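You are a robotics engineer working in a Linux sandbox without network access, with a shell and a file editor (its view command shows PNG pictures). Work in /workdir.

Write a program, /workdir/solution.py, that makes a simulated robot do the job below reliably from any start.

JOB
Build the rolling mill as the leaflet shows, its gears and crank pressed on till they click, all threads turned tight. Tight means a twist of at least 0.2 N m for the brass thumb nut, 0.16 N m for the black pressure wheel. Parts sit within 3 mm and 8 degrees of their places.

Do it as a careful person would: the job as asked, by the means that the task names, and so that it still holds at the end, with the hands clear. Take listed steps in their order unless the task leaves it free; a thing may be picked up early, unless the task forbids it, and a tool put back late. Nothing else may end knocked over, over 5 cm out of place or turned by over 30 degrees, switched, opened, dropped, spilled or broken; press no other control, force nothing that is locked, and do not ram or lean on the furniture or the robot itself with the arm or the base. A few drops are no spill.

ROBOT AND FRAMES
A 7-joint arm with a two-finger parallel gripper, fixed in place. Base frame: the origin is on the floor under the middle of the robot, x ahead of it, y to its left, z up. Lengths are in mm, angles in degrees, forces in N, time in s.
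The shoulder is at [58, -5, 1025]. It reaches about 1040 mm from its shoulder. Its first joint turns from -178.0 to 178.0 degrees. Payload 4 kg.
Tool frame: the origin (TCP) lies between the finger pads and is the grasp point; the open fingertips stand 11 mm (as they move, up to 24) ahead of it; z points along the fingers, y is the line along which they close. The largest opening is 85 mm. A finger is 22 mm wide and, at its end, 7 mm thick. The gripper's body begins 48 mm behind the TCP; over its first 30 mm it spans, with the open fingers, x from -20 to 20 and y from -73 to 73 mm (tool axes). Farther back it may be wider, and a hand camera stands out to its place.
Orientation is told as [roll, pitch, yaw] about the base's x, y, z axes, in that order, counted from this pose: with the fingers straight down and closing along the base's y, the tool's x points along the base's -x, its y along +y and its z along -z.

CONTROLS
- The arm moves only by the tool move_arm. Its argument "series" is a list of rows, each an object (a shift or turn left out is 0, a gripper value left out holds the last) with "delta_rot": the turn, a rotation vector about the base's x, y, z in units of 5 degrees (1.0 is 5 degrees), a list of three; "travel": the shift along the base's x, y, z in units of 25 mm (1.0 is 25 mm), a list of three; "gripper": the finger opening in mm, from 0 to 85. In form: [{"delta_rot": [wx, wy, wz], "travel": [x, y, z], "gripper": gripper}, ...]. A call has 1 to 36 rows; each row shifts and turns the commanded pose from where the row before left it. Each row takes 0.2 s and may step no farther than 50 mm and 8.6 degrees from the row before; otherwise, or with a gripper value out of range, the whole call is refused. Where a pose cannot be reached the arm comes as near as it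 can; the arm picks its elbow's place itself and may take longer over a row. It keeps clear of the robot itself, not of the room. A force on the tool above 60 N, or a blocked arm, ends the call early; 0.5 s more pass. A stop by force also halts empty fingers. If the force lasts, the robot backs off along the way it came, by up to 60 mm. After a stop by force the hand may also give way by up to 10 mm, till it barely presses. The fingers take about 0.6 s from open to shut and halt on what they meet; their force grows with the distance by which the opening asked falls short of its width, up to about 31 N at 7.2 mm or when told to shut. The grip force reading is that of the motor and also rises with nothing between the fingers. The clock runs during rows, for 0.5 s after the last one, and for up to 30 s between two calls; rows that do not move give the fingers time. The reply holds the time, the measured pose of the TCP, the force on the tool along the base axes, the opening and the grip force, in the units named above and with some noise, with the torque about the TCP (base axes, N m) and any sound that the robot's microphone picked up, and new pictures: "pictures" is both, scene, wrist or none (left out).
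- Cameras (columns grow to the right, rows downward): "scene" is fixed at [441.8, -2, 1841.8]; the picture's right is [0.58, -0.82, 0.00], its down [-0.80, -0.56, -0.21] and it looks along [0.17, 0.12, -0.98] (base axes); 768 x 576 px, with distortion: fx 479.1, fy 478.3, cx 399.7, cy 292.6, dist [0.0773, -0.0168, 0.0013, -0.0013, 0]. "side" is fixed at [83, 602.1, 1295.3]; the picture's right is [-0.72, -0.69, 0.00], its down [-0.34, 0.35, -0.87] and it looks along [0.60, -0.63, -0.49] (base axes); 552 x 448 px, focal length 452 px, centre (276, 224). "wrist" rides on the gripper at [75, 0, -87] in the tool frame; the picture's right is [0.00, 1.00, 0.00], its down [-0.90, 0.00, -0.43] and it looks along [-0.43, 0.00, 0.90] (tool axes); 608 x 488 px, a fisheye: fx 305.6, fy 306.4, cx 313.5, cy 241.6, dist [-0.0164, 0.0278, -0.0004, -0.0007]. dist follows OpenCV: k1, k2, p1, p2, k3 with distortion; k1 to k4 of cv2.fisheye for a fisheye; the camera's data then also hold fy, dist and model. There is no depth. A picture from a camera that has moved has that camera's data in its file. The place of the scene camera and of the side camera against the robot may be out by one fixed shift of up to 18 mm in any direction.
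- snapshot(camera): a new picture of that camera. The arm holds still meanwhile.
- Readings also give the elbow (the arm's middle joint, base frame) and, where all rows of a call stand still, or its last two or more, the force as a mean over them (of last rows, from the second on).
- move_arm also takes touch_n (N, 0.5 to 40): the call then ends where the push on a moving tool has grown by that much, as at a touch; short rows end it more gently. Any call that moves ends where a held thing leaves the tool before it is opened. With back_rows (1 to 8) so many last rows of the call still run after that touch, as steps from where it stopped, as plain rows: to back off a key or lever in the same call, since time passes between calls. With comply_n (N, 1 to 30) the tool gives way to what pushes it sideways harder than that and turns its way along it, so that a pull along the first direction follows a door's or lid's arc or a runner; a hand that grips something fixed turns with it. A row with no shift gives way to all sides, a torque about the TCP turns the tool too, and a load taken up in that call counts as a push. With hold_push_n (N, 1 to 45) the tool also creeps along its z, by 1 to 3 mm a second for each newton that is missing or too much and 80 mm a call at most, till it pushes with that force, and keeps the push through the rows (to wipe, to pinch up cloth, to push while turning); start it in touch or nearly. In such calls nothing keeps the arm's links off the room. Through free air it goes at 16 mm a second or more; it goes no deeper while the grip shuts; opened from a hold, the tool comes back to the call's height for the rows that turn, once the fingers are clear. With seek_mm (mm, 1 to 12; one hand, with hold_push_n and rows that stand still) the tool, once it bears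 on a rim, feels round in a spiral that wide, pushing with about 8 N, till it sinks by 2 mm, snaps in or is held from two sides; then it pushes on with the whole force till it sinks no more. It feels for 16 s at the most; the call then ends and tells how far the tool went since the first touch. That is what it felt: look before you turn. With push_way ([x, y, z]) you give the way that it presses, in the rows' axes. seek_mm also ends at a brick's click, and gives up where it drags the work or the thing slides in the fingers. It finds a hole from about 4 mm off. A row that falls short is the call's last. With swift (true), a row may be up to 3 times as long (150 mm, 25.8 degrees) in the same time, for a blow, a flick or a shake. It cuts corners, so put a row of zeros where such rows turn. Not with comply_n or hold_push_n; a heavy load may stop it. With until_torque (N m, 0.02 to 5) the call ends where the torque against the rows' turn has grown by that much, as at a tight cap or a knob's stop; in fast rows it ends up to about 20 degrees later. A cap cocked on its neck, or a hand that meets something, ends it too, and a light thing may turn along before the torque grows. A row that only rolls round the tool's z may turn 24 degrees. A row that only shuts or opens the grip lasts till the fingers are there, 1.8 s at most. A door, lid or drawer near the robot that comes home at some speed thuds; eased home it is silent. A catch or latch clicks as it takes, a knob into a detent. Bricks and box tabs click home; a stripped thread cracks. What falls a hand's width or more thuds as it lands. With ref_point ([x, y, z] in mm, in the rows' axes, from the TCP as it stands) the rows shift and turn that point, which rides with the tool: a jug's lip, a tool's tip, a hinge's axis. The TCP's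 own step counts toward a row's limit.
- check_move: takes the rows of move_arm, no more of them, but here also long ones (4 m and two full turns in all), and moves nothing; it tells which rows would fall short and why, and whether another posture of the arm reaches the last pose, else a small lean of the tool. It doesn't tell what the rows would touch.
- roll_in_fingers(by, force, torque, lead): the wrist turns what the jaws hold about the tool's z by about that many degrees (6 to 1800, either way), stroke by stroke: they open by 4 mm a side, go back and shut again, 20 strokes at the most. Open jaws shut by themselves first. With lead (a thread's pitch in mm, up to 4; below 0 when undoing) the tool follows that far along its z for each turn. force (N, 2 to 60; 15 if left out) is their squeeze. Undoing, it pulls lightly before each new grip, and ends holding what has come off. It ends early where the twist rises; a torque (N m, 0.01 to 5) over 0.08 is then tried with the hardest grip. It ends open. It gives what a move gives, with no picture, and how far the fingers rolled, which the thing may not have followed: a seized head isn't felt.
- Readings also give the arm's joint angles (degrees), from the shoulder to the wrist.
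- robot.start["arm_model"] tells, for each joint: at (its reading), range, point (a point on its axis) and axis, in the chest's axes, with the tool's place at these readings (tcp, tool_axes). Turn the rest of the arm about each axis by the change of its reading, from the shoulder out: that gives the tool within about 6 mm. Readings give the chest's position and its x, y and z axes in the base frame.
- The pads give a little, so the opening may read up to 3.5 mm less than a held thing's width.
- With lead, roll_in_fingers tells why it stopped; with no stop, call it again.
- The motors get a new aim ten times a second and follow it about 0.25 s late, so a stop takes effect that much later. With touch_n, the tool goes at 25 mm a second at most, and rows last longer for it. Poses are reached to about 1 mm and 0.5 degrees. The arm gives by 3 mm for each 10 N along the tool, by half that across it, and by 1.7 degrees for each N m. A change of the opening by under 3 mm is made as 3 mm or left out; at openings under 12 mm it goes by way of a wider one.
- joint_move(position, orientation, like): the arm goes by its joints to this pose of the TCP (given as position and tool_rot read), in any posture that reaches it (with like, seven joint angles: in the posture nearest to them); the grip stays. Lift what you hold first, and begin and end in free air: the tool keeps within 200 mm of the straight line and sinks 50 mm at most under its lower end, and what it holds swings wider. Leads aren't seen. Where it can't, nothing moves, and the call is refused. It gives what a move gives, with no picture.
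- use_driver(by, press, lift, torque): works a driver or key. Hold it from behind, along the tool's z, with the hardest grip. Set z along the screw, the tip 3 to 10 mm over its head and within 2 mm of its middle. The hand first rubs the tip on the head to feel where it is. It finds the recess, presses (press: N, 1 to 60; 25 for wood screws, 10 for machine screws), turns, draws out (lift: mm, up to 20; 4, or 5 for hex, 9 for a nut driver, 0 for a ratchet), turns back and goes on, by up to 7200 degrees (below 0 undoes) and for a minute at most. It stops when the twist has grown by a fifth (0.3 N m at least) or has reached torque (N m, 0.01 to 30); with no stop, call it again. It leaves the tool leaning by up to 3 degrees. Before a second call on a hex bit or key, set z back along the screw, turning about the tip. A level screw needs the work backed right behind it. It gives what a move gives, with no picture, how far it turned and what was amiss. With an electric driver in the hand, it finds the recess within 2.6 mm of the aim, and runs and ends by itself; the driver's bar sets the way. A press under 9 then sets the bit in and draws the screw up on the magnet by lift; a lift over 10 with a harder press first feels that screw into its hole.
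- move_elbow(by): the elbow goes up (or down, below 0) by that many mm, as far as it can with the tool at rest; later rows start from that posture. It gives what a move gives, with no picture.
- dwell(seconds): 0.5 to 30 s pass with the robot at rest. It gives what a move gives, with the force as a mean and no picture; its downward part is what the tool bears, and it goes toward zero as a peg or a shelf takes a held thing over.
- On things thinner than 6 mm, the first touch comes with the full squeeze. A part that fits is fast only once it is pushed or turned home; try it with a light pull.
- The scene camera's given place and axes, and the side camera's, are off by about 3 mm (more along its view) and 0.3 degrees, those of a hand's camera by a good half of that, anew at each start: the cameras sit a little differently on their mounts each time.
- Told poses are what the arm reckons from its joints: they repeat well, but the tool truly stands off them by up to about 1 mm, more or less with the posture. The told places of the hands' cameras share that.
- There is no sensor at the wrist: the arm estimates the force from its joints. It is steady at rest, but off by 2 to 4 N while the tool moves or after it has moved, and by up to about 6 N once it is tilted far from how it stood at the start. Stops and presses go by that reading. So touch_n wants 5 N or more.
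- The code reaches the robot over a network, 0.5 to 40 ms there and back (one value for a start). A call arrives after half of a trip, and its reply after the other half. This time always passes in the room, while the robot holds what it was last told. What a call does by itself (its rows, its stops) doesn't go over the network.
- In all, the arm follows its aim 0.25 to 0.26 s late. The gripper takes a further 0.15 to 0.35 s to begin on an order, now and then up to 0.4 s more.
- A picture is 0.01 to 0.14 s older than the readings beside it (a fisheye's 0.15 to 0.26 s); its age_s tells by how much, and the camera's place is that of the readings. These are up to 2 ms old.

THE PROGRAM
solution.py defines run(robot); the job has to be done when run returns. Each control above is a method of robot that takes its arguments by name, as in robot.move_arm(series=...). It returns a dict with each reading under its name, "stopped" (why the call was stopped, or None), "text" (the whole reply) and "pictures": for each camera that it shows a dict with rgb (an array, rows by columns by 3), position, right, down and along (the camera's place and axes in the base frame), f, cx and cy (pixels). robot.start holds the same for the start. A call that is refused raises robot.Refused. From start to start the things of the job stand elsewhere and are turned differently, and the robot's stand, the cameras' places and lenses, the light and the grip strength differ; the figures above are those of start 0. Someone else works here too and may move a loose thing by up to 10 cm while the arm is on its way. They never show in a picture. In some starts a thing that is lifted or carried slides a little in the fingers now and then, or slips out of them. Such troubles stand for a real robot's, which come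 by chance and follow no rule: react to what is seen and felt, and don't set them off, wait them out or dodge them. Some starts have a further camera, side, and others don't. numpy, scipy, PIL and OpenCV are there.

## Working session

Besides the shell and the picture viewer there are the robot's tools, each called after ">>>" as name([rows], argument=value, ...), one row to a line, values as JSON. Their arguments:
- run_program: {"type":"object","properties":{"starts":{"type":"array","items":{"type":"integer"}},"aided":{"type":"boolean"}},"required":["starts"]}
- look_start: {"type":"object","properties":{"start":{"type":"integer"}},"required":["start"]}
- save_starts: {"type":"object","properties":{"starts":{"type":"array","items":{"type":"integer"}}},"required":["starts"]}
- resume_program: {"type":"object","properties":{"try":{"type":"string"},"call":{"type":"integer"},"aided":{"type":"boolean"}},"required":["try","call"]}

Start 0 reads:
t: 0.0
position: [428.8, -286.2, 1062.5]
tool_rot: [-0.1, 0.0, 0.1]
wrist_force: [0.0, 0.0, 0.0]
torque: [0.0, 0.0, 0.0]
opening: 85.2
gripper_force: 0.1
joint angles: [-24.1, 22.0, 21.2, 76.9, -7.8, 82.4, -135.0]
elbow: [204.1, -70.9, 1413.9]
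chest position: [-0.0, -0.0, 1024.8]
chest axes: [[1.0, 0.0004, 0.0], [-0.0004, 1.0, 0.0], [0.0, 0.0, 1.0]]
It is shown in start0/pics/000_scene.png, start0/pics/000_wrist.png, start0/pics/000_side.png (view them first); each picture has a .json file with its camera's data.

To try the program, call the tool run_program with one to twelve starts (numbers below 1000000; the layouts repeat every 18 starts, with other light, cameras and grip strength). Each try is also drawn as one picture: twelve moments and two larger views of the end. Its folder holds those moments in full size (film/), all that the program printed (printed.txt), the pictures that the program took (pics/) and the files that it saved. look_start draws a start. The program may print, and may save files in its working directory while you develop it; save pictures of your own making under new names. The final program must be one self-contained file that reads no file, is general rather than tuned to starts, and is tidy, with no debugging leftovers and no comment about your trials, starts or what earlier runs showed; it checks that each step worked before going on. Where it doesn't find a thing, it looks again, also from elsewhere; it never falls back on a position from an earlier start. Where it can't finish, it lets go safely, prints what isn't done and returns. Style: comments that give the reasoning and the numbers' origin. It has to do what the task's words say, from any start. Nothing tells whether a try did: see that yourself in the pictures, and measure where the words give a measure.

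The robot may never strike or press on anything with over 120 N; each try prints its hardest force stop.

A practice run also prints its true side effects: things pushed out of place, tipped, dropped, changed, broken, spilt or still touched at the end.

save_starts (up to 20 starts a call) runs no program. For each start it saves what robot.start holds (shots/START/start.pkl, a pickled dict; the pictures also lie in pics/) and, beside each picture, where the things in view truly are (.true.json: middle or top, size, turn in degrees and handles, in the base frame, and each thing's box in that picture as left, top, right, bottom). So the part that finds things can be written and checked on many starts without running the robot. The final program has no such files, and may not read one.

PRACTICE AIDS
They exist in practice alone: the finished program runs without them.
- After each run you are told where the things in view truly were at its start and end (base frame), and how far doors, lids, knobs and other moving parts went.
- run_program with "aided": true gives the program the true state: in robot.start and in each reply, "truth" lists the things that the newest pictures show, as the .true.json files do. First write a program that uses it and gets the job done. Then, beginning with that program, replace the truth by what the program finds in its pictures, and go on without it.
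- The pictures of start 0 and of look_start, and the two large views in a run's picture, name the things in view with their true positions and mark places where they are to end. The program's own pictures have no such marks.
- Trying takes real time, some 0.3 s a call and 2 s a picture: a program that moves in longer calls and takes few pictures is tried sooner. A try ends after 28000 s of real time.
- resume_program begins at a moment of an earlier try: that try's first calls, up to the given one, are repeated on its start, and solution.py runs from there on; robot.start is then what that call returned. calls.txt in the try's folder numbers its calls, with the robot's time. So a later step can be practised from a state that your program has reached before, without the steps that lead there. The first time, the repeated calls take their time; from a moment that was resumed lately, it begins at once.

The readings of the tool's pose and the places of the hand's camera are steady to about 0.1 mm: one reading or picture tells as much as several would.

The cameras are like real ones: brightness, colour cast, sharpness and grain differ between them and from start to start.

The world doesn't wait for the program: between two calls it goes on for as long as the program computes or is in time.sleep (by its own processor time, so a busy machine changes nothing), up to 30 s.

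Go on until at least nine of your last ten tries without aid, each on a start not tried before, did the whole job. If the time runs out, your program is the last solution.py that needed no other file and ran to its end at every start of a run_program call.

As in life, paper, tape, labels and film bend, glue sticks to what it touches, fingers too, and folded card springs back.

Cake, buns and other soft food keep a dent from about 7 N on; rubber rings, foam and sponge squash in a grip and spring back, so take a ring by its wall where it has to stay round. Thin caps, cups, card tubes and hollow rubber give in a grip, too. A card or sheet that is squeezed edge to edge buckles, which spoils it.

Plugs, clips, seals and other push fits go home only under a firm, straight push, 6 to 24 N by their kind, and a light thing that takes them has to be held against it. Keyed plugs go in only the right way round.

```bash
cd /workdir; ls -laR . | head -50; cat start0/pics/*.json; nproc; free -g; python3 -c "import cv2, scipy, numpy; print(cv2.__version__, scipy.__version__, numpy.__version__)"; pip list 2>/dev/null
```

```text
.:
total 16
drwxr-xr-x  4 agent agent 4096 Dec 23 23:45 .
drwxr-xr-x 22 root  root  4096 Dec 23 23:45 ..
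drwxr-xr-x  2 agent agent 4096 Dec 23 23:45 pics
drwxr-xr-x  3 agent agent 4096 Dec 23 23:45 start0

./pics:
total 8
drwxr-xr-x 2 agent agent 4096 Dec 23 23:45 .
drwxr-xr-x 4 agent agent 4096 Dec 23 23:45 ..

./start0:
total 12
drwxr-xr-x 3 agent agent 4096 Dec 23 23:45 .
drwxr-xr-x 4 agent agent 4096 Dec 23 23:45 ..
drwxr-xr-x 2 agent agent 4096 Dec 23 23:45 pics

./start0/pics:
total 1312
drwxr-xr-x 2 agent agent   4096 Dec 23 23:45 .
drwxr-xr-x 3 agent agent   4096 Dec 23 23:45 ..
-rw-r--r-- 1 agent agent    271 Jan  1  1970 000_scene.json
-rw-r--r-- 1 agent agent 618263 Jan  1  1970 000_scene.png
-rw-r--r-- 1 agent agent    194 Jan  1  1970 000_side.json
-rw-r--r-- 1 agent agent 347106 Jan  1  1970 000_side.png
-rw-r--r-- 1 agent agent    274 Jan  1  1970 000_wrist.json
-rw-r--r-- 1 agent agent 355377 Jan  1  1970 000_wrist.png
{"position": [441.8, -2.0, 1841.8], "right": [0.5752, -0.818, 0.0], "down": [-0.7992, -0.562, -0.2132], "along": [0.1744, 0.1226, -0.977], "f": 479.1, "cx": 399.7, "cy": 292.6, "fy": 478.3, "dist": [0.0773, -0.0168, 0.0013, -0.0013, 0], "model": "radial", "age_s": 0.082}{"position": [83.0, 602.1, 1295.3], "right": [-0.7239, -0.6899, 0.0], "down": [-0.337, 0.3537, -0.8725], "along": [0.602, -0.6316, -0.4886], "f": 451.5, "cx": 276.0, "cy": 224.0, "age_s": 0.087}{"position": [353.7, -287.0, 1149.6], "right": [-0.0019, 1.0, -0.0015], "down": [0.9031, 0.0023, 0.4296], "along": [0.4296, -0.0005, -0.9031], "f": 305.6, "cx": 313.5, "cy": 241.6, "fy": 306.4, "dist": [-0.0164, 0.0278, -0.0004, -0.0007], "model": "fisheye", "age_s": 0.212}2
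               total        used        free      shared  buff/cache   available
Mem:               3           0           3           0           0           3
Swap:              0           0           0
4.12.0 1.16.1 2.3.5
```

View /workdir/start0/pics/000_scene.png

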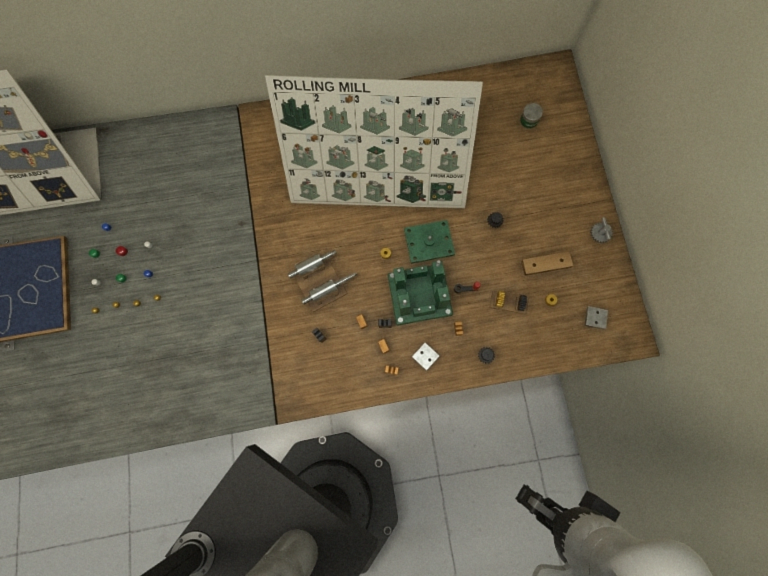

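View /workdir/start0/pics/000_wrist.png

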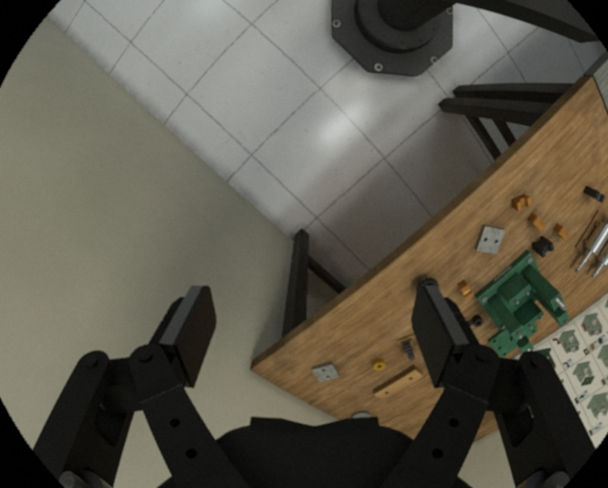

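View /workdir/start0/pics/000_side.png

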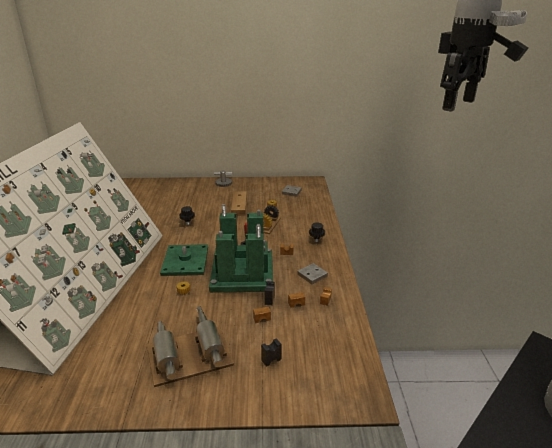

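>>> look_start(start=0)

```text
t: 0.0
position: [428.8, -286.2, 1062.5]
tool_rot: [-0.1, 0.0, 0.1]
wrist_force: [0.0, 0.0, 0.0]
torque: [0.0, 0.0, 0.0]
opening: 85.2
gripper_force: 0.1
joint angles: [-24.1, 22.0, 21.2, 76.9, -7.8, 82.4, -135.0]
elbow: [204.1, -70.9, 1413.9]
chest position: [-0.0, -0.0, 1024.8]
chest axes: [[1.0, 0.0004, 0.0], [-0.0004, 1.0, 0.0], [0.0, 0.0, 1.0]]
pictures: runs/001_start0/pics/000_scene.png, runs/001_start0/pics/000_wrist.png, runs/001_start0/pics/000_side.png
```

>>> save_starts(starts=[0,1,2,3,4,5,6,7,8,9,10,11,12,13,14,15,16,17])

```text
shots/0: start.pkl, 
shots/1: start.pkl, 
shots/2: start.pkl, 
shots/3: start.pkl, 
shots/4: start.pkl, 
shots/5: start.pkl, 
shots/6: start.pkl, 
shots/7: start.pkl, 
shots/8: start.pkl, 
shots/9: start.pkl, 
shots/10: start.pkl, 
shots/11: start.pkl, 
shots/12: start.pkl, 
shots/13: start.pkl, 
shots/14: start.pkl, 
shots/15: start.pkl, 
shots/16: start.pkl, 
shots/17: start.pkl, 
```

```bash
cd /workdir; ls -R runs shots/0 shots/1; cat shots/0/pics/*scene.true.json; python3 -c "
import pickle
d=pickle.load(open('shots/0/start.pkl','rb'))
for k,v in d.items():
    if k=='pictures':
        for c,p in v.items(): print(c,{a:(b if a!='rgb' else b.shape) for a,b in p.items()})
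    else: print(k,v)
"
```

```text
runs:
001_start0

runs/001_start0:
pics

runs/001_start0/pics:
000_scene.json
000_scene.png
000_side.json
000_side.png
000_wrist.json
000_wrist.png

shots/0:
pics
start.pkl

shots/0/pics:
000_scene.json
000_scene.png
000_side.json
000_side.png
000_wrist.json
000_wrist.png

shots/1:
pics
start.pkl

shots/1/pics:
000_scene.json
000_scene.png
000_side.json
000_side.png
000_wrist.json
000_wrist.png
stopped None
text t: 0.0
position: [428.8, -286.2, 1062.5]
tool_rot: [-0.1, 0.0, 0.1]
wrist_force: [0.0, 0.0, 0.0]
torque: [0.0, 0.0, 0.0]
opening: 85.2
gripper_force: 0.1
joint angles: [-24.1, 22.0, 21.2, 76.9, -7.8, 82.4, -135.0]
elbow: [204.1, -70.9, 1413.9]
chest position: [-0.0, -0.0, 1024.8]
chest axes: [[1.0, 0.0004, 0.0], [-0.0004, 1.0, 0.0], [0.0, 0.0, 1.0]]
t 0.0
position [428.8, -286.2, 1062.5]
tool_rot [-0.1, 0.0, 0.1]
wrist_force [0.0, 0.0, 0.0]
torque [0.0, 0.0, 0.0]
opening 85.2
gripper_force 0.1
joint angles [-24.1, 22.0, 21.2, 76.9, -7.8, 82.4, -135.0]
elbow [204.1, -70.9, 1413.9]
chest position [-0.0, -0.0, 1024.8]
chest axes [[1.0, 0.0004, 0.0], [-0.0004, 1.0, 0.0], [0.0, 0.0, 1.0]]
scene {'position': array([ 441.8,   -2. , 1841.8]), 'right': array([ 0.5752, -0.818 ,  0.    ]), 'down': array([-0.7992, -0.562 , -0.2132]), 'along': array([ 0.1744,  0.1226, -0.977 ]), 'f': 479.1, 'cx': 399.7, 'cy': 292.6, 'fy': 478.3, 'dist': array([ 0.0773, -0.0168,  0.0013, -0.0013,  0.    ]), 'model': 'radial', 'age_s': 0.082, 'rgb': (576, 768, 3)}
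wrist {'position': array([ 353.7, -287. , 1149.6]), 'right': array([-0.0019,  1.    , -0.0015]), 'down': array([0.9031, 0.0023, 0.4296]), 'along': array([ 4.296e-01, -5.000e-04, -9.031e-01]), 'f': 305.6, 'cx': 313.5, 'cy': 241.6, 'fy': 306.4, 'dist': array([-0.0164,  0.0278, -0.0004, -0.0007]), 'model': 'fisheye', 'age_s': 0.212, 'rgb': (488, 608, 3)}
side {'position': array([  83. ,  602.1, 1295.3]), 'right': array([-0.7239, -0.6899,  0.    ]), 'down': array([-0.337 ,  0.3537, -0.8725]), 'along': array([ 0.602 , -0.6316, -0.4886]), 'f': 451.5, 'cx': 276.0, 'cy': 224.0, 'age_s': 0.087, 'rgb': (448, 552, 3)}
arm_model {'at': [-24.12, 22.04, 21.23, 76.93, -7.83, 82.44, -135.01], 'range': [[-175.0, 175.0], [-126.0, 126.0], [-175.0, 175.0], [2.0, 145.0], [-175.0, 175.0], [-117.0, 117.0], [-175.0, 175.0]], 'point': [[60.0, 0.0, -128.4], [57.8, -4.9, 0.0], [127.3, -43.0, 195.0], [203.7, -70.7, 389.1], [354.3, -212.1, 361.0], [428.7, -286.2, 347.1], [428.8, -286.3, 179.6]], 'axis': [[0.0, 0.0, 1.0], [0.4086, 0.9127, 0.0], [-0.3425, 0.1533, -0.9269], [0.6872, 0.7137, -0.1359], [-0.7015, 0.7005, 0.131], [0.7065, 0.7077, -0.0009], [0.0002, 0.001, 1.0]], 'slides': [False, False, False, False, False, False, False], 'tcp': [428.8, -286.4, 37.6], 'tool_axes': [[-1.0, -0.0008, 0.0002], [-0.0008, 1.0, -0.001], [-0.0002, -0.001, -1.0]]}cat: 'shots/0/pics/*scene.true.json': No such file or directory
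```

View /workdir/runs/001_start0/pics/000_scene.png

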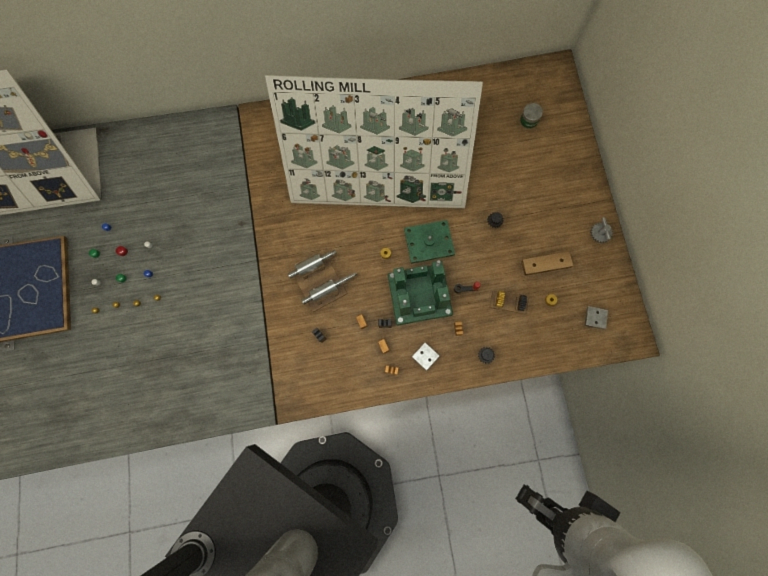

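```bash
cd /workdir; find . -name "*true*" | head; ls shots/*/pics | tr '\n' ' '; cat > solution.py <<'E'
def run(robot):
    print(robot.start.keys())
    print(robot.start.get('truth'))
    r=robot.snapshot(camera='scene')
    print(r.keys()); print(r.get('truth')); print(r['text'])
E
python3 -c "
from PIL import Image
for k in range(3):
    W=Image.new('RGB',(768*3,576*2))
    for i in range(6):
        W.paste(Image.open(f'shots/{k*6+i}/pics/000_scene.png'),(768*(i%3),576*(i//3)))
    W.save(f'pics/all{k}.png')
"
```

```text
shots/0/pics: 000_scene.json 000_scene.png 000_side.json 000_side.png 000_wrist.json 000_wrist.png  shots/1/pics: 000_scene.json 000_scene.png 000_side.json 000_side.png 000_wrist.json 000_wrist.png  shots/10/pics: 000_scene.json 000_scene.png 000_side.json 000_side.png 000_wrist.json 000_wrist.png  shots/11/pics: 000_scene.json 000_scene.png 000_side.json 000_side.png 000_wrist.json 000_wrist.png  shots/12/pics: 000_scene.json 000_scene.png 000_side.json 000_side.png 000_wrist.json 000_wrist.png  shots/13/pics: 000_scene.json 000_scene.png 000_side.json 000_side.png 000_wrist.json 000_wrist.png  shots/14/pics: 000_scene.json 000_scene.png 000_side.json 000_side.png 000_wrist.json 000_wrist.png  shots/15/pics: 000_scene.json 000_scene.png 000_side.json 000_side.png 000_wrist.json 000_wrist.png  shots/16/pics: 000_scene.json 000_scene.png 000_side.json 000_side.png 000_wrist.json 000_wrist.png  shots/17/pics: 000_scene.json 000_scene.png 000_side.json 000_side.png 000_wrist.json 000_wrist.png  shots/2/pics: 000_scene.json 000_scene.png 000_side.json 000_side.png 000_wrist.json 000_wrist.png  shots/3/pics: 000_scene.json 000_scene.png 000_side.json 000_side.png 000_wrist.json 000_wrist.png  shots/4/pics: 000_scene.json 000_scene.png 000_side.json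 000_side.png 000_wrist.json 000_wrist.png  shots/5/pics: 000_scene.json 000_scene.png 000_side.json 000_side.png 000_wrist.json 000_wrist.png  shots/6/pics: 000_scene.json 000_scene.png 000_side.json 000_side.png 000_wrist.json 000_wrist.png  shots/7/pics: 000_scene.json 000_scene.png 000_side.json 000_side.png 000_wrist.json 000_wrist.png  shots/8/pics: 000_scene.json 000_scene.png 000_side.json 000_side.png 000_wrist.json 000_wrist.png  shots/9/pics: 000_scene.json 000_scene.png 000_side.json 000_side.png 000_wrist.json 000_wrist.png 
```

>>> run_program(starts=[0], aided=true)

```text
start 0: the program ran to its end; ended at 0 s after 1 calls; force stops 0; side effects: none; picture: runs/003_start0/film.png
truly, at the start (base frame, mm): 
truly, at the end (base frame, mm): 
dict_keys(['stopped', 'text', 't', 'position', 'tool_rot', 'wrist_force', 'torque', 'opening', 'gripper_force', 'joint angles', 'elbow', 'chest position', 'chest axes', 'truth', 'pictures', 'arm_model'])
[]
dict_keys(['stopped', 'text', 'taken', 'truth', 'pictures'])
[]
taken
```

View /workdir/pics/all0.png

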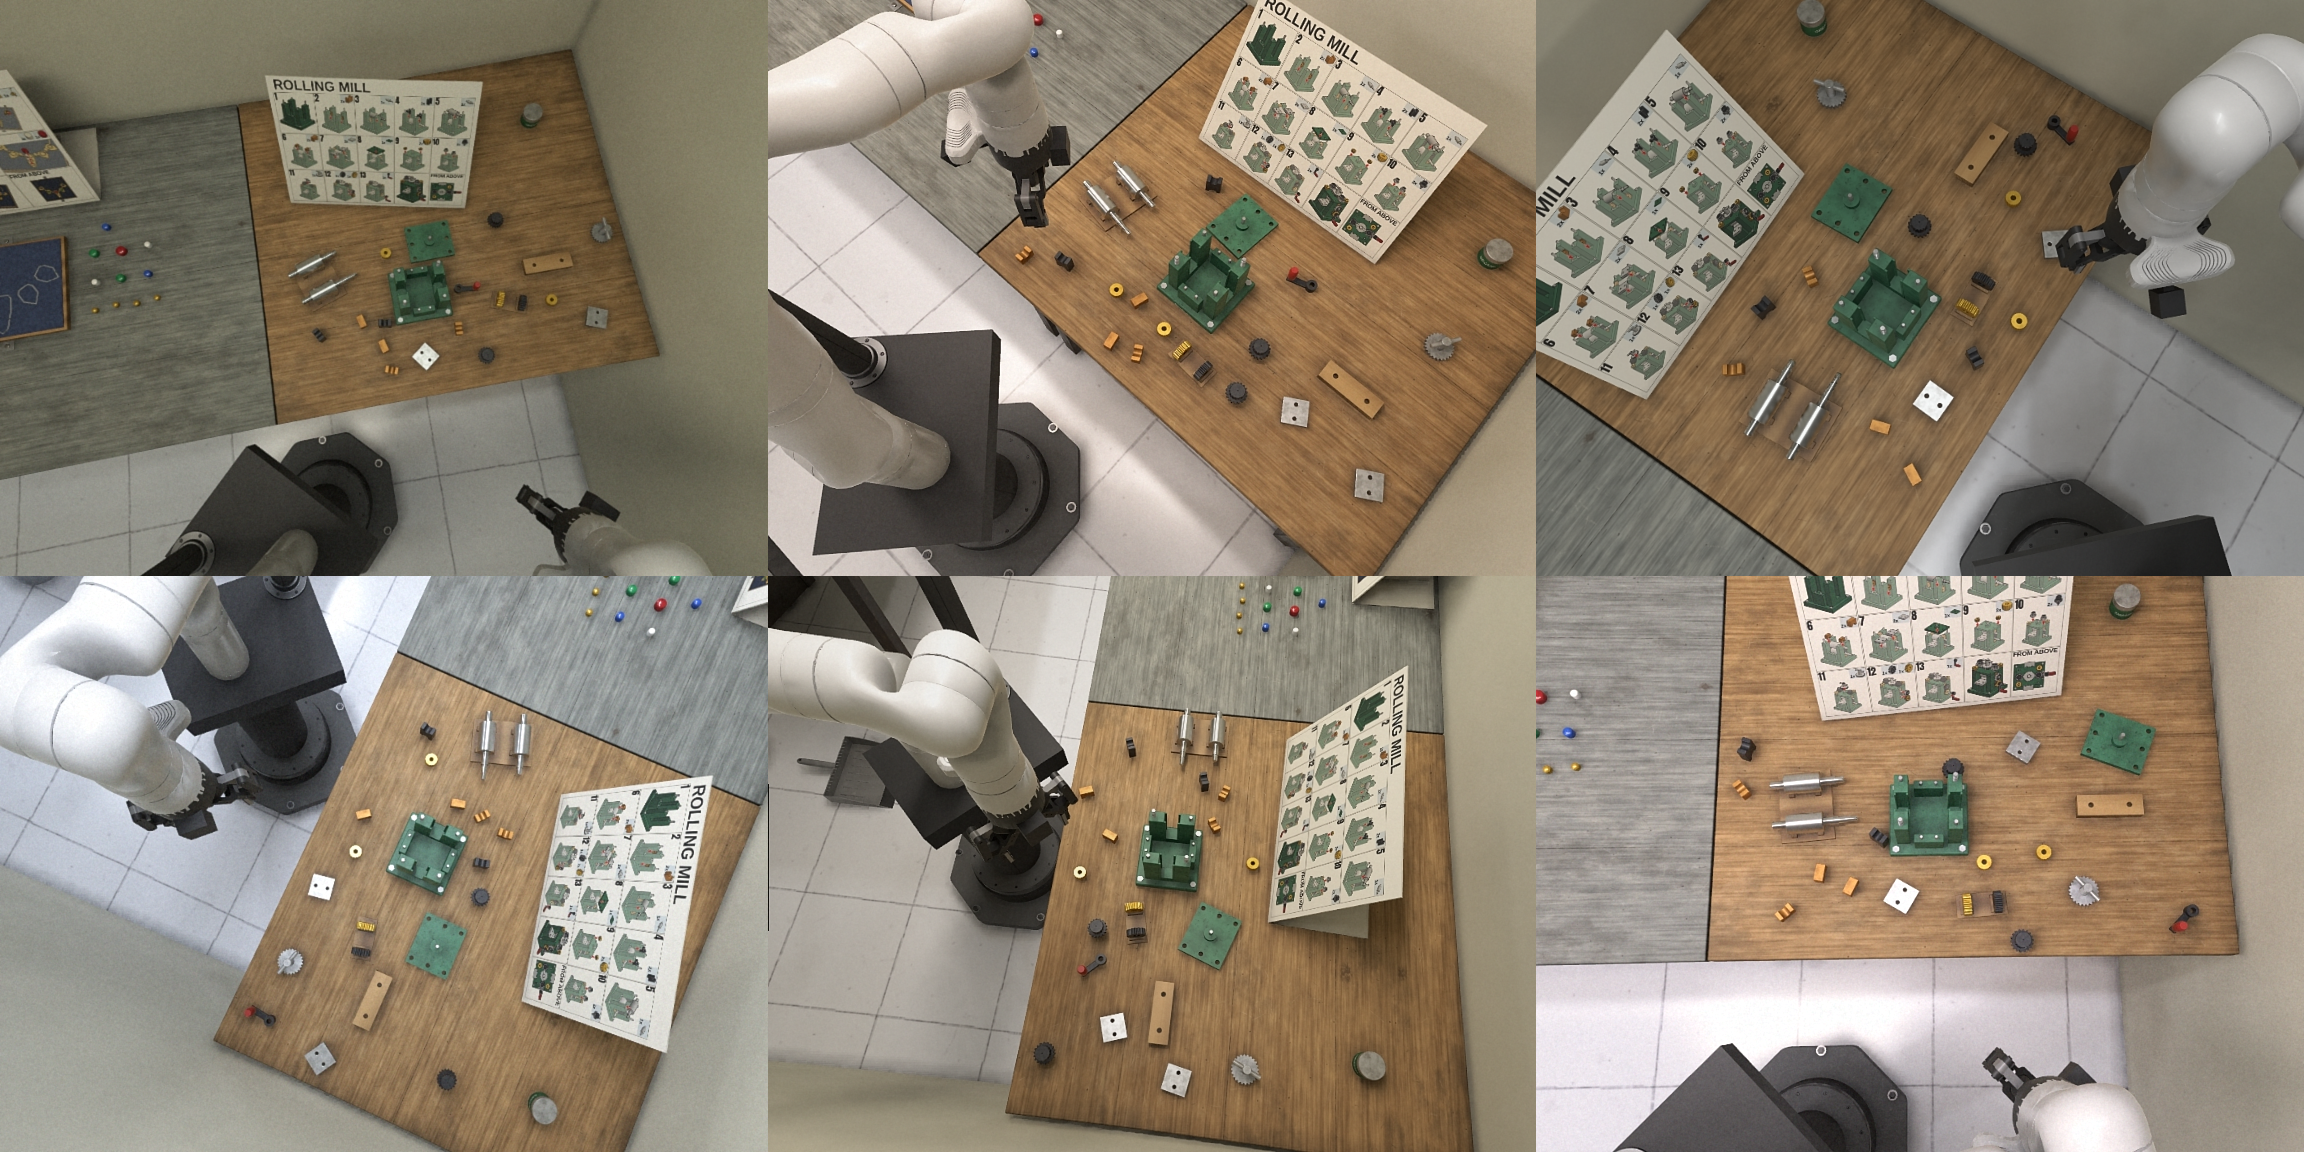

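View /workdir/pics/all1.png

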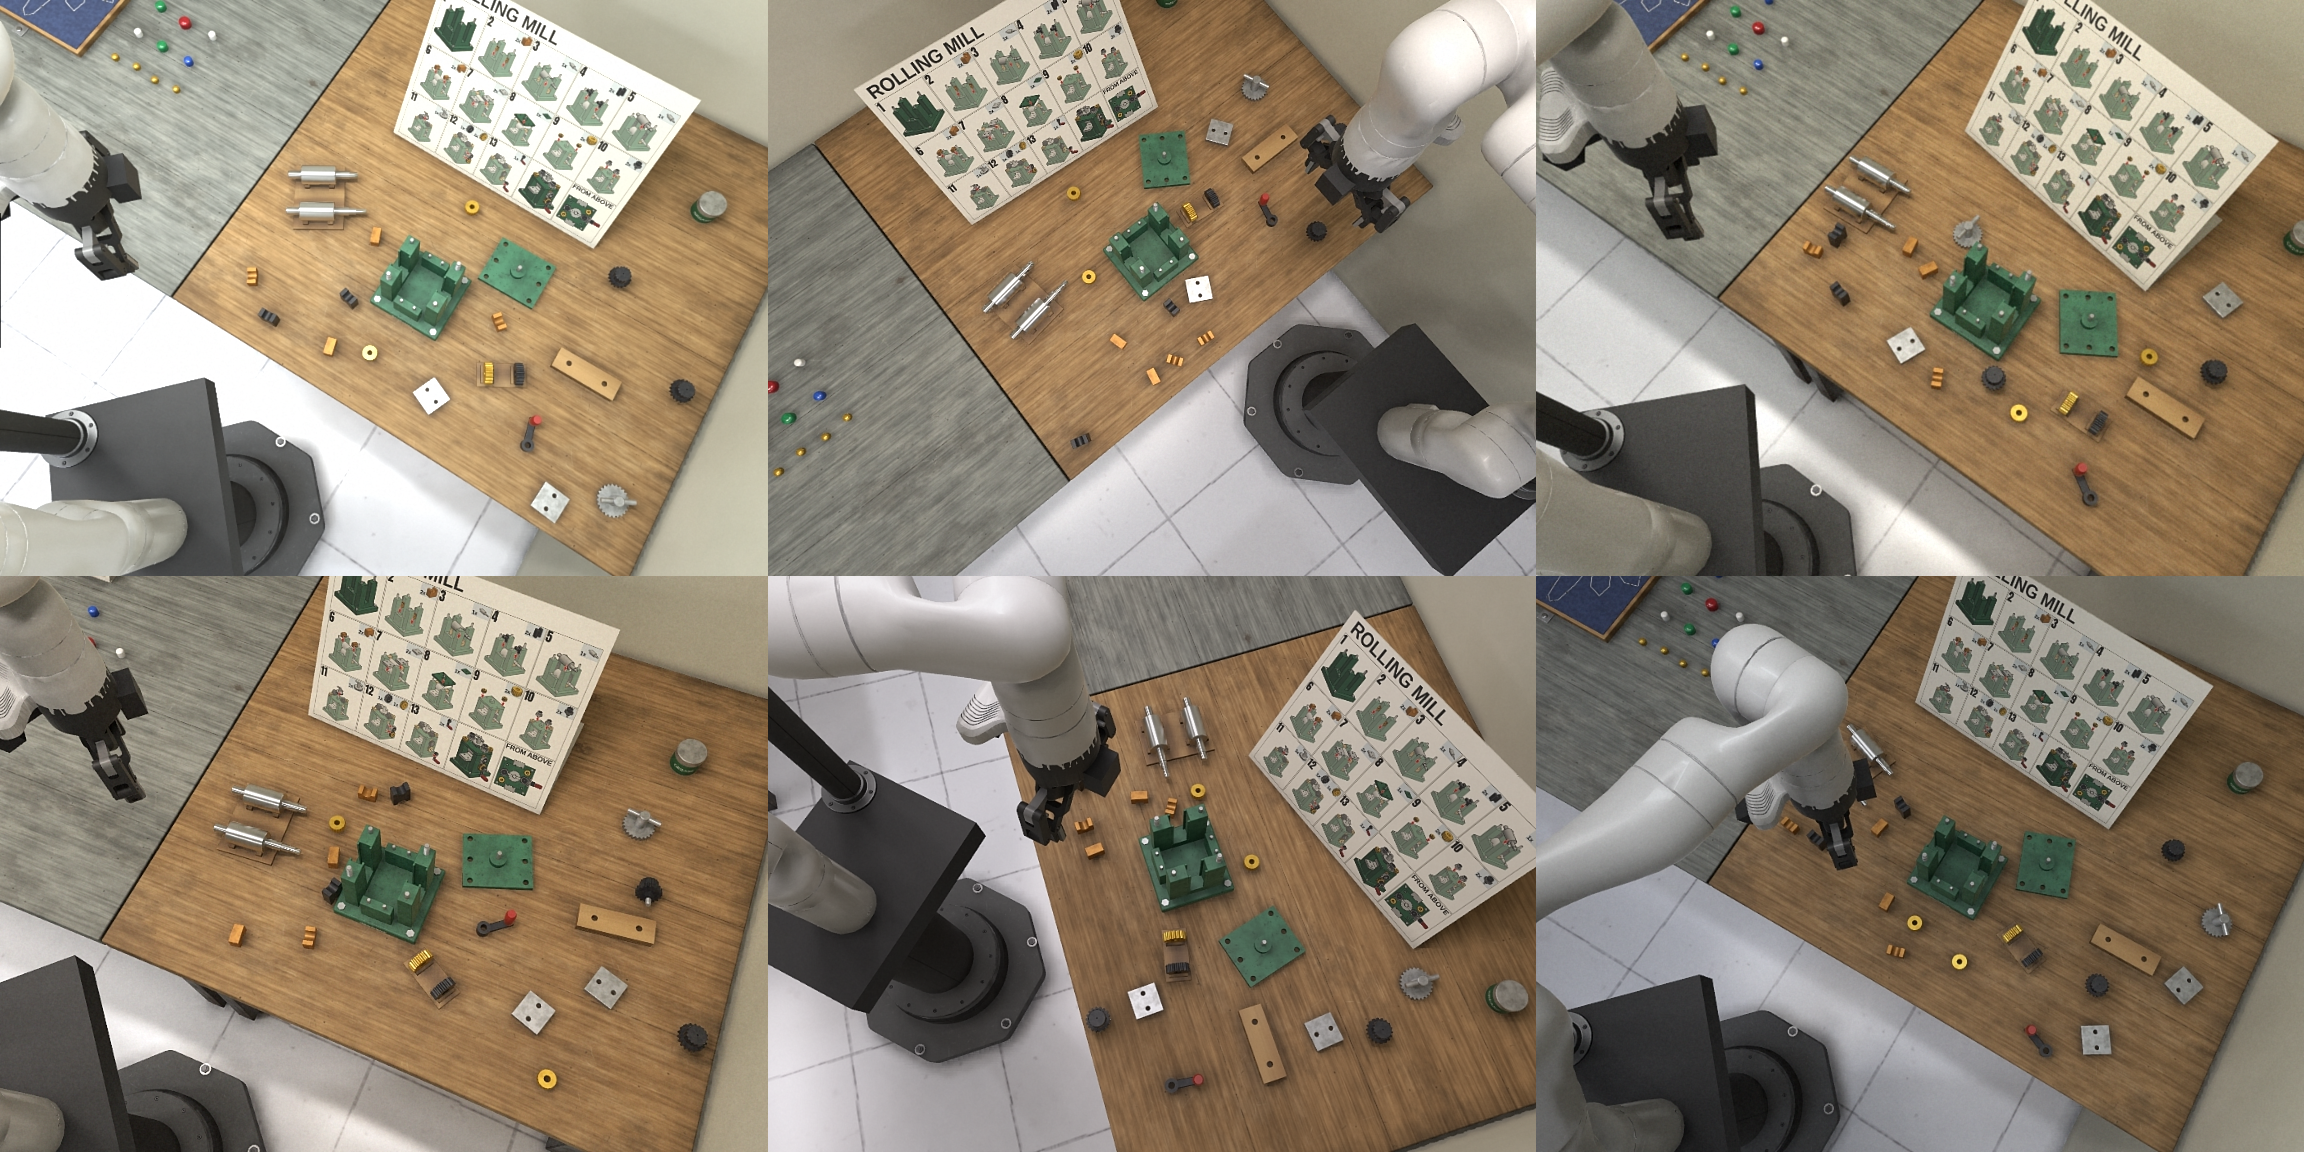

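View /workdir/pics/all2.png

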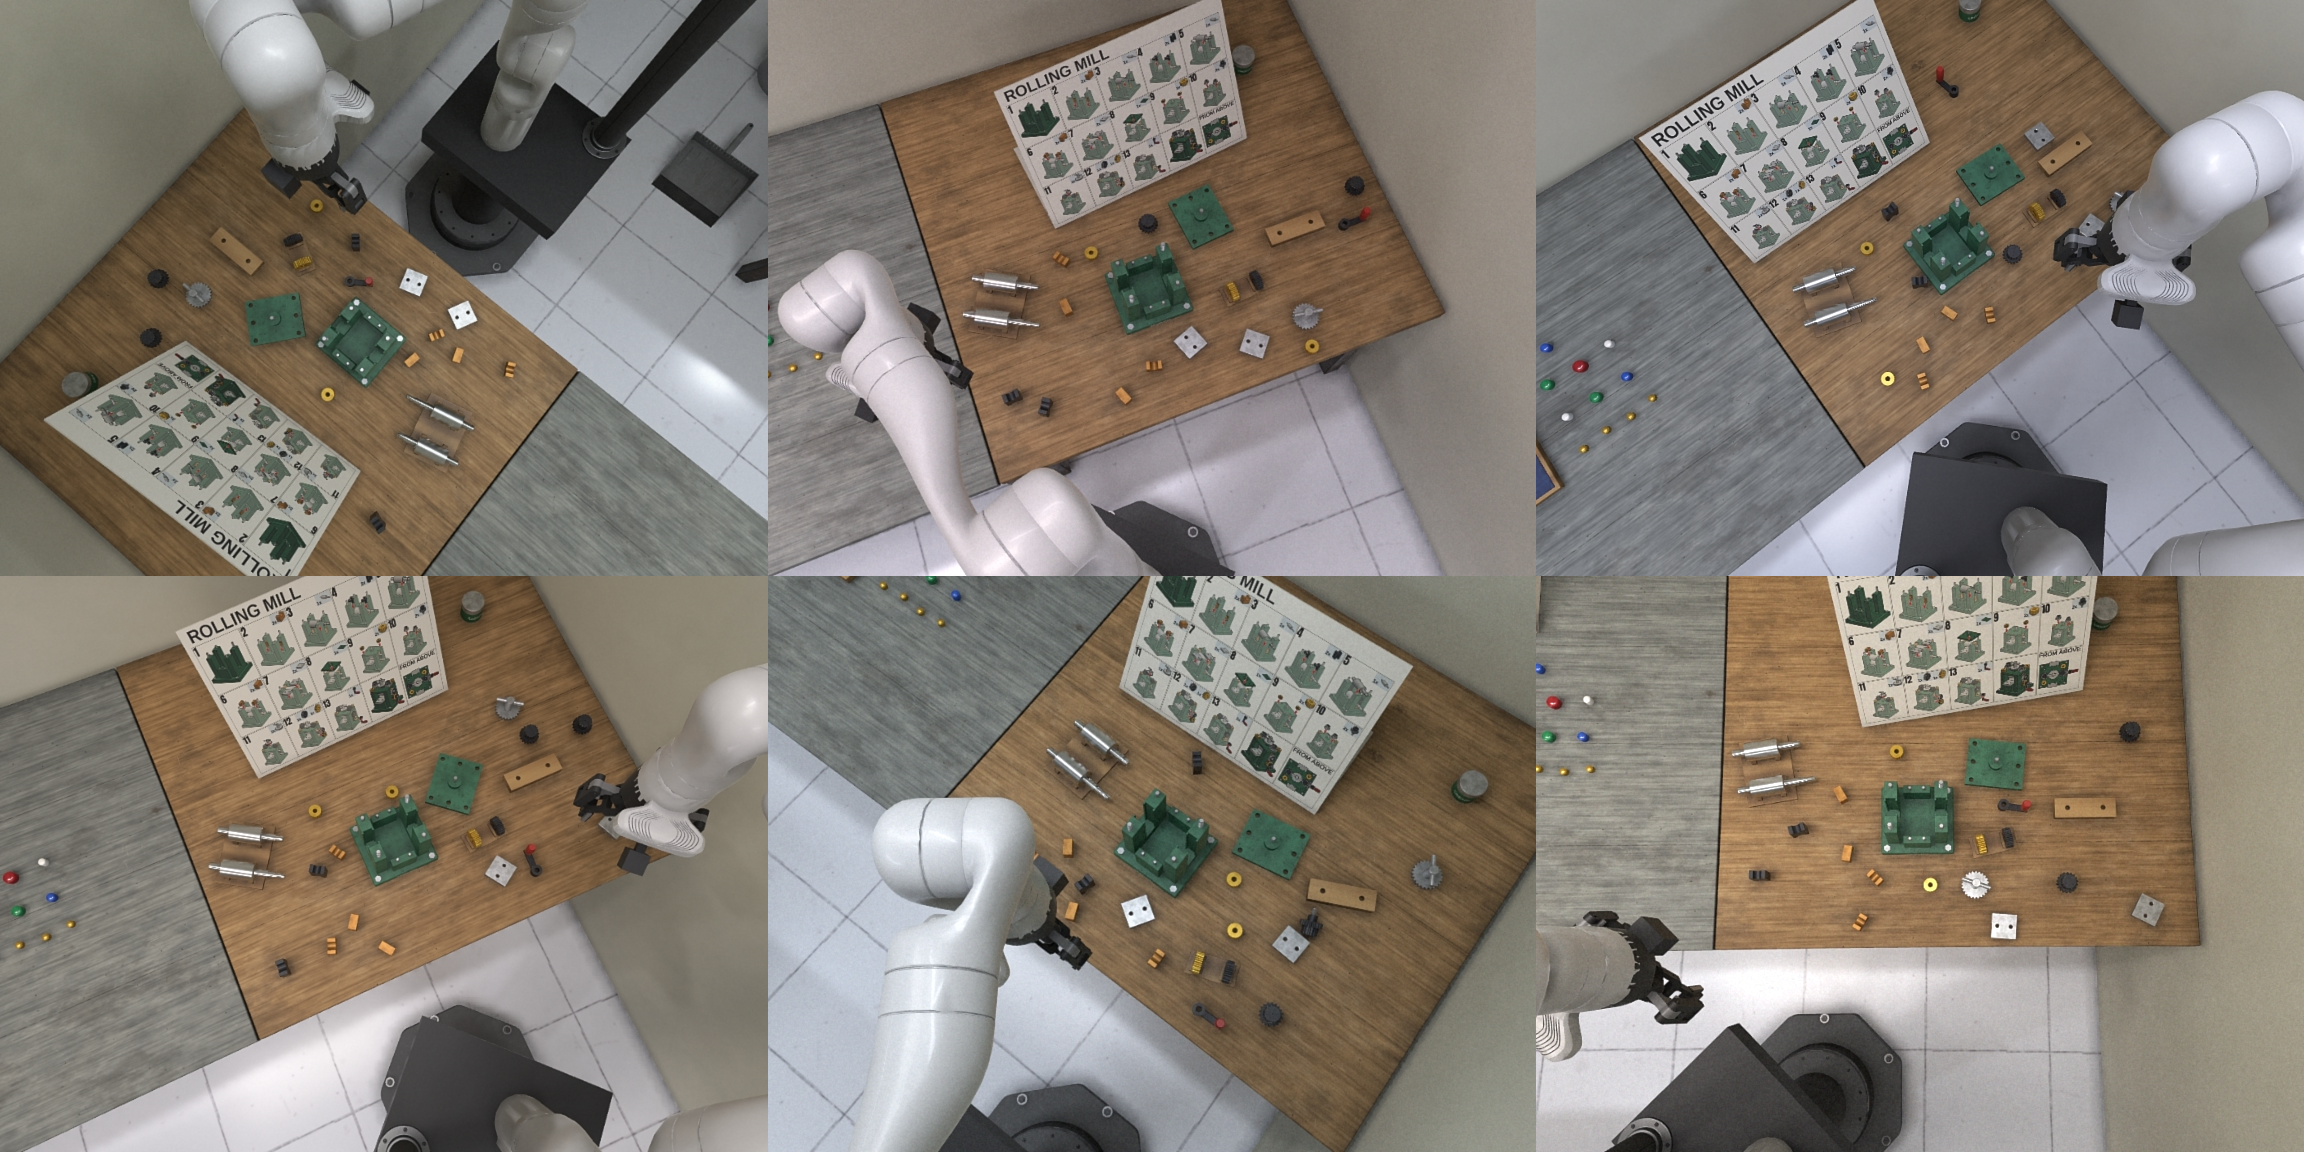

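```bash
cd /workdir; ls -R runs/003_start0; python3 -c "
import pickle, numpy as np
np.set_printoptions(precision=2,suppress=True)
for i in range(18):
    d=pickle.load(open(f'shots/{i}/start.pkl','rb'))
    s=d['pictures']['scene'];w=d['pictures']['wrist']
    print(i,d['position'],d['tool_rot'],d['chest position'],d['joint angles'],s['position'],s['along'],s['f'],s['rgb'].shape,w['f'],w['cx'],w['cy'],d['pictures']['side']['position'])
"; python3 -V; which gcc g++ cc; python3 -c "import numba" ; python3 -c "import torch"; python3 -c "import matplotlib"; python3 -c "import sklearn"
```

```text
runs/003_start0:
calls.txt
film
film.png
pics
printed.txt
solution.py

runs/003_start0/film:
00_0s.png
01_0s.png
02_0s.png
03_0s.png
04_0s.png
05_0s.png
06_0s.png
07_0s.png
08_0s.png
09_0s.png
10_0s.png
11_0s.png

runs/003_start0/pics:
000_scene.json
000_scene.png
000_side.json
000_side.png
000_wrist.json
000_wrist.png
001_scene.json
001_scene.png
0 [428.8, -286.2, 1062.5] [-0.1, 0.0, 0.1] [-0.0, -0.0, 1024.8] [-24.1, 22.0, 21.2, 76.9, -7.8, 82.4, -135.0] [ 441.8   -2.  1841.8] [ 0.17  0.12 -0.98] 479.1 (576, 768, 3) 305.6 313.5 241.6 [  83.   602.1 1295.3]
1 [303.8, 307.2, 1059.5] [0.0, 0.0, 0.1] [-0.0, -0.0, 1024.9] [51.3, 11.7, -0.1, 90.7, 0.0, 77.6, 128.7] [ 449.7 -131.1 1828.3] [ 0.02  0.35 -0.94] 629.0 (576, 768, 3) 305.6 313.5 241.6 [-268.8  542.1 1225.4]
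2 [483.8, 3.9, 1051.1] [0.0, -0.1, 0.0] [0.0, -0.1, 1024.8] [-42.3, 31.0, -70.3, 85.0, 29.3, 84.3, 151.7] [ 286.8  258.1 1793.5] [ 0.26 -0.05 -0.97] 689.7 (576, 768, 3) 305.6 313.5 241.6 [-533.2  624.6 1309.9]
3 [458.6, -35.8, 1117.2] [0.0, -0.1, 0.0] [-0.0, -0.1, 1024.9] [48.7, 31.5, 94.1, 81.8, -32.0, 99.1, -139.5] [ 674.7  138.6 1836.5] [-0.08  0.03 -1.  ] 542.8 (576, 768, 3) 305.6 313.5 241.6 [-154.2  477.5 1279.8]
4 [458.7, 34.7, 1068.4] [0.0, 0.0, 0.0] [-0.1, 0.1, 1024.7] [-44.2, 37.3, -88.6, 86.6, 37.3, 91.8, 137.3] [ 809.     0.9 1784.7] [-0.26  0.2  -0.94] 534.8 (576, 768, 3) 305.6 313.5 241.6 [-254.1  598.4 1115.2]
5 [443.9, -135.1, 1048.5] [0.0, -0.1, 0.1] [0.0, -0.1, 1024.8] [14.1, 16.3, 45.0, 91.1, -11.8, 77.4, -147.7] [ 442.    18.  1841.5] [ 0.14  0.14 -0.98] 663.8 (576, 768, 3) 305.6 313.5 241.6 [-232.   300.1 1233.2]
6 [198.5, 319.1, 1132.6] [-0.1, 0.1, 0.0] [0.0, -0.3, 1024.9] [65.7, 4.7, -0.6, 85.7, 0.0, 89.7, 113.7] [ 435.9  -20.4 1818.5] [ 0.06  0.26 -0.96] 642.6 (576, 768, 3) 305.6 313.5 241.6 [-274.   310.3 1278. ]
7 [12.0, -375.3, 1085.8] [0.1, 0.1, 0.1] [0.1, 0.0, 1024.9] [-96.0, 9.2, 1.7, 89.0, -0.2, 81.9, -82.2] [ 336.5 -317.  1814.4] [-0.1  -0.13 -0.99] 577.7 (576, 768, 3) 305.6 313.5 241.6 [ 838.    81.8 1177.7]
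8 [206.4, 313.7, 1125.2] [-0.1, 0.0, -0.1] [-0.2, 0.1, 1024.7] [64.2, 4.4, -0.7, 87.3, 0.1, 88.3, 115.0] [ 395.5 -119.6 1802.5] [ 0.06  0.38 -0.92] 702.4 (576, 768, 3) 305.6 313.5 241.6 [-253.1  589.2 1322.2]
9 [357.7, 289.5, 1038.9] [-0.1, 0.0, 0.0] [0.0, -0.1, 1024.9] [38.0, 15.8, -7.9, 89.5, 2.3, 75.0, 133.8] [ 486.8 -241.8 1760.6] [ 0.15  0.37 -0.92] 713.9 (576, 768, 3) 305.6 313.5 241.6 [-297.5  755.2 1214.6]
10 [420.7, 206.0, 1127.1] [0.1, -0.1, 0.0] [-0.1, 0.0, 1024.8] [11.7, 15.6, -24.9, 74.8, 6.5, 90.8, 144.2] [ 647.7  -13.2 1808.2] [-0.15  0.28 -0.95] 671.5 (576, 768, 3) 305.6 313.5 241.6 [-158.6  858.5 1155.8]
11 [459.8, 290.2, 1073.1] [0.2, 0.1, 0.0] [0.1, -0.0, 1024.8] [29.5, 26.0, -10.5, 68.4, 4.4, 86.1, 140.7] [ 506.8  -14.7 1865.2] [ 0.07  0.26 -0.96] 667.8 (576, 768, 3) 305.6 313.5 241.6 [-112.   738.9 1171.5]
12 [451.4, -87.6, 1131.0] [0.0, 0.0, 0.0] [-0.0, -0.0, 1024.8] [14.3, 12.8, 35.9, 78.3, -7.4, 91.3, -159.3] [ 571.9  143.4 1832.4] [-0.1  -0.09 -0.99] 545.4 (576, 768, 3) 305.6 313.5 241.6 [ -97.8  632.9 1094.8]
13 [238.0, 387.9, 1070.8] [0.0, 0.0, 0.0] [-0.0, 0.1, 1024.8] [63.7, 16.1, -2.0, 82.9, 0.6, 81.0, 114.3] [ 158.7    0.7 2139.2] [ 0.28  0.13 -0.95] 777.3 (576, 768, 3) 305.6 313.5 241.6 [-188.1  558.  1246.1]
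14 [453.1, -5.0, 1082.2] [0.0, -0.1, 0.1] [0.0, 0.2, 1024.7] [-51.0, 34.4, -87.6, 85.6, 34.5, 92.2, 145.5] [ 241.5  182.  1784.3] [ 0.21  0.03 -0.98] 549.7 (576, 768, 3) 305.6 313.5 241.6 [-256.4  371.2 1286.4]
15 [496.8, 72.4, 1056.7] [0.0, -0.1, 0.0] [-0.1, 0.1, 1024.8] [-29.8, 32.3, -67.4, 80.6, 29.6, 86.2, 144.0] [ 175.8  262.9 1803.1] [ 0.21  0.08 -0.97] 567.4 (576, 768, 3) 305.6 313.5 241.6 [-302.   762.3 1117.7]
16 [434.5, 150.6, 1081.7] [0.1, 0.0, -0.1] [0.0, 0.1, 1024.8] [-16.2, 19.9, -53.9, 84.1, 16.0, 84.0, 142.2] [ 407.2  -50.7 1858.2] [ 0.21  0.16 -0.96] 678.9 (576, 768, 3) 305.6 313.5 241.6 [ 454.4  931.5 1329.3]
17 [275.6, 256.3, 1118.2] [0.0, 0.0, 0.1] [0.0, 0.2, 1024.7] [49.0, 2.9, -0.7, 90.3, 0.1, 86.8, 130.3] [ 496.3   42.3 1858.3] [ 0.11  0.1  -0.99] 607.6 (576, 768, 3) 305.6 313.5 241.6 [-903.2  329.9 1608.5]
Python 3.13.15which: no gcc in (/usr/local/sbin:/usr/local/bin:/usr/sbin:/usr/bin:/sbin:/bin)
which: no g++ in (/usr/local/sbin:/usr/local/bin:/usr/sbin:/usr/bin:/sbin:/bin)
which: no cc in (/usr/local/sbin:/usr/local/bin:/usr/sbin:/usr/bin:/sbin:/bin)
Traceback (most recent call last):
  File "<string>", line 1, in <module>
    import numba
ModuleNotFoundError: No module named 'numba'
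Traceback (most recent call last):
  File "<string>", line 1, in <module>
    import torch
ModuleNotFoundError: No module named 'torch'
Traceback (most recent call last):
  File "<string>", line 1, in <module>
    import matplotlib
ModuleNotFoundError: No module named 'matplotlib'
Traceback (most recent call last):
  File "<string>", line 1, in <module>
    import sklearn
ModuleNotFoundError: No module named 'sklearn'
```

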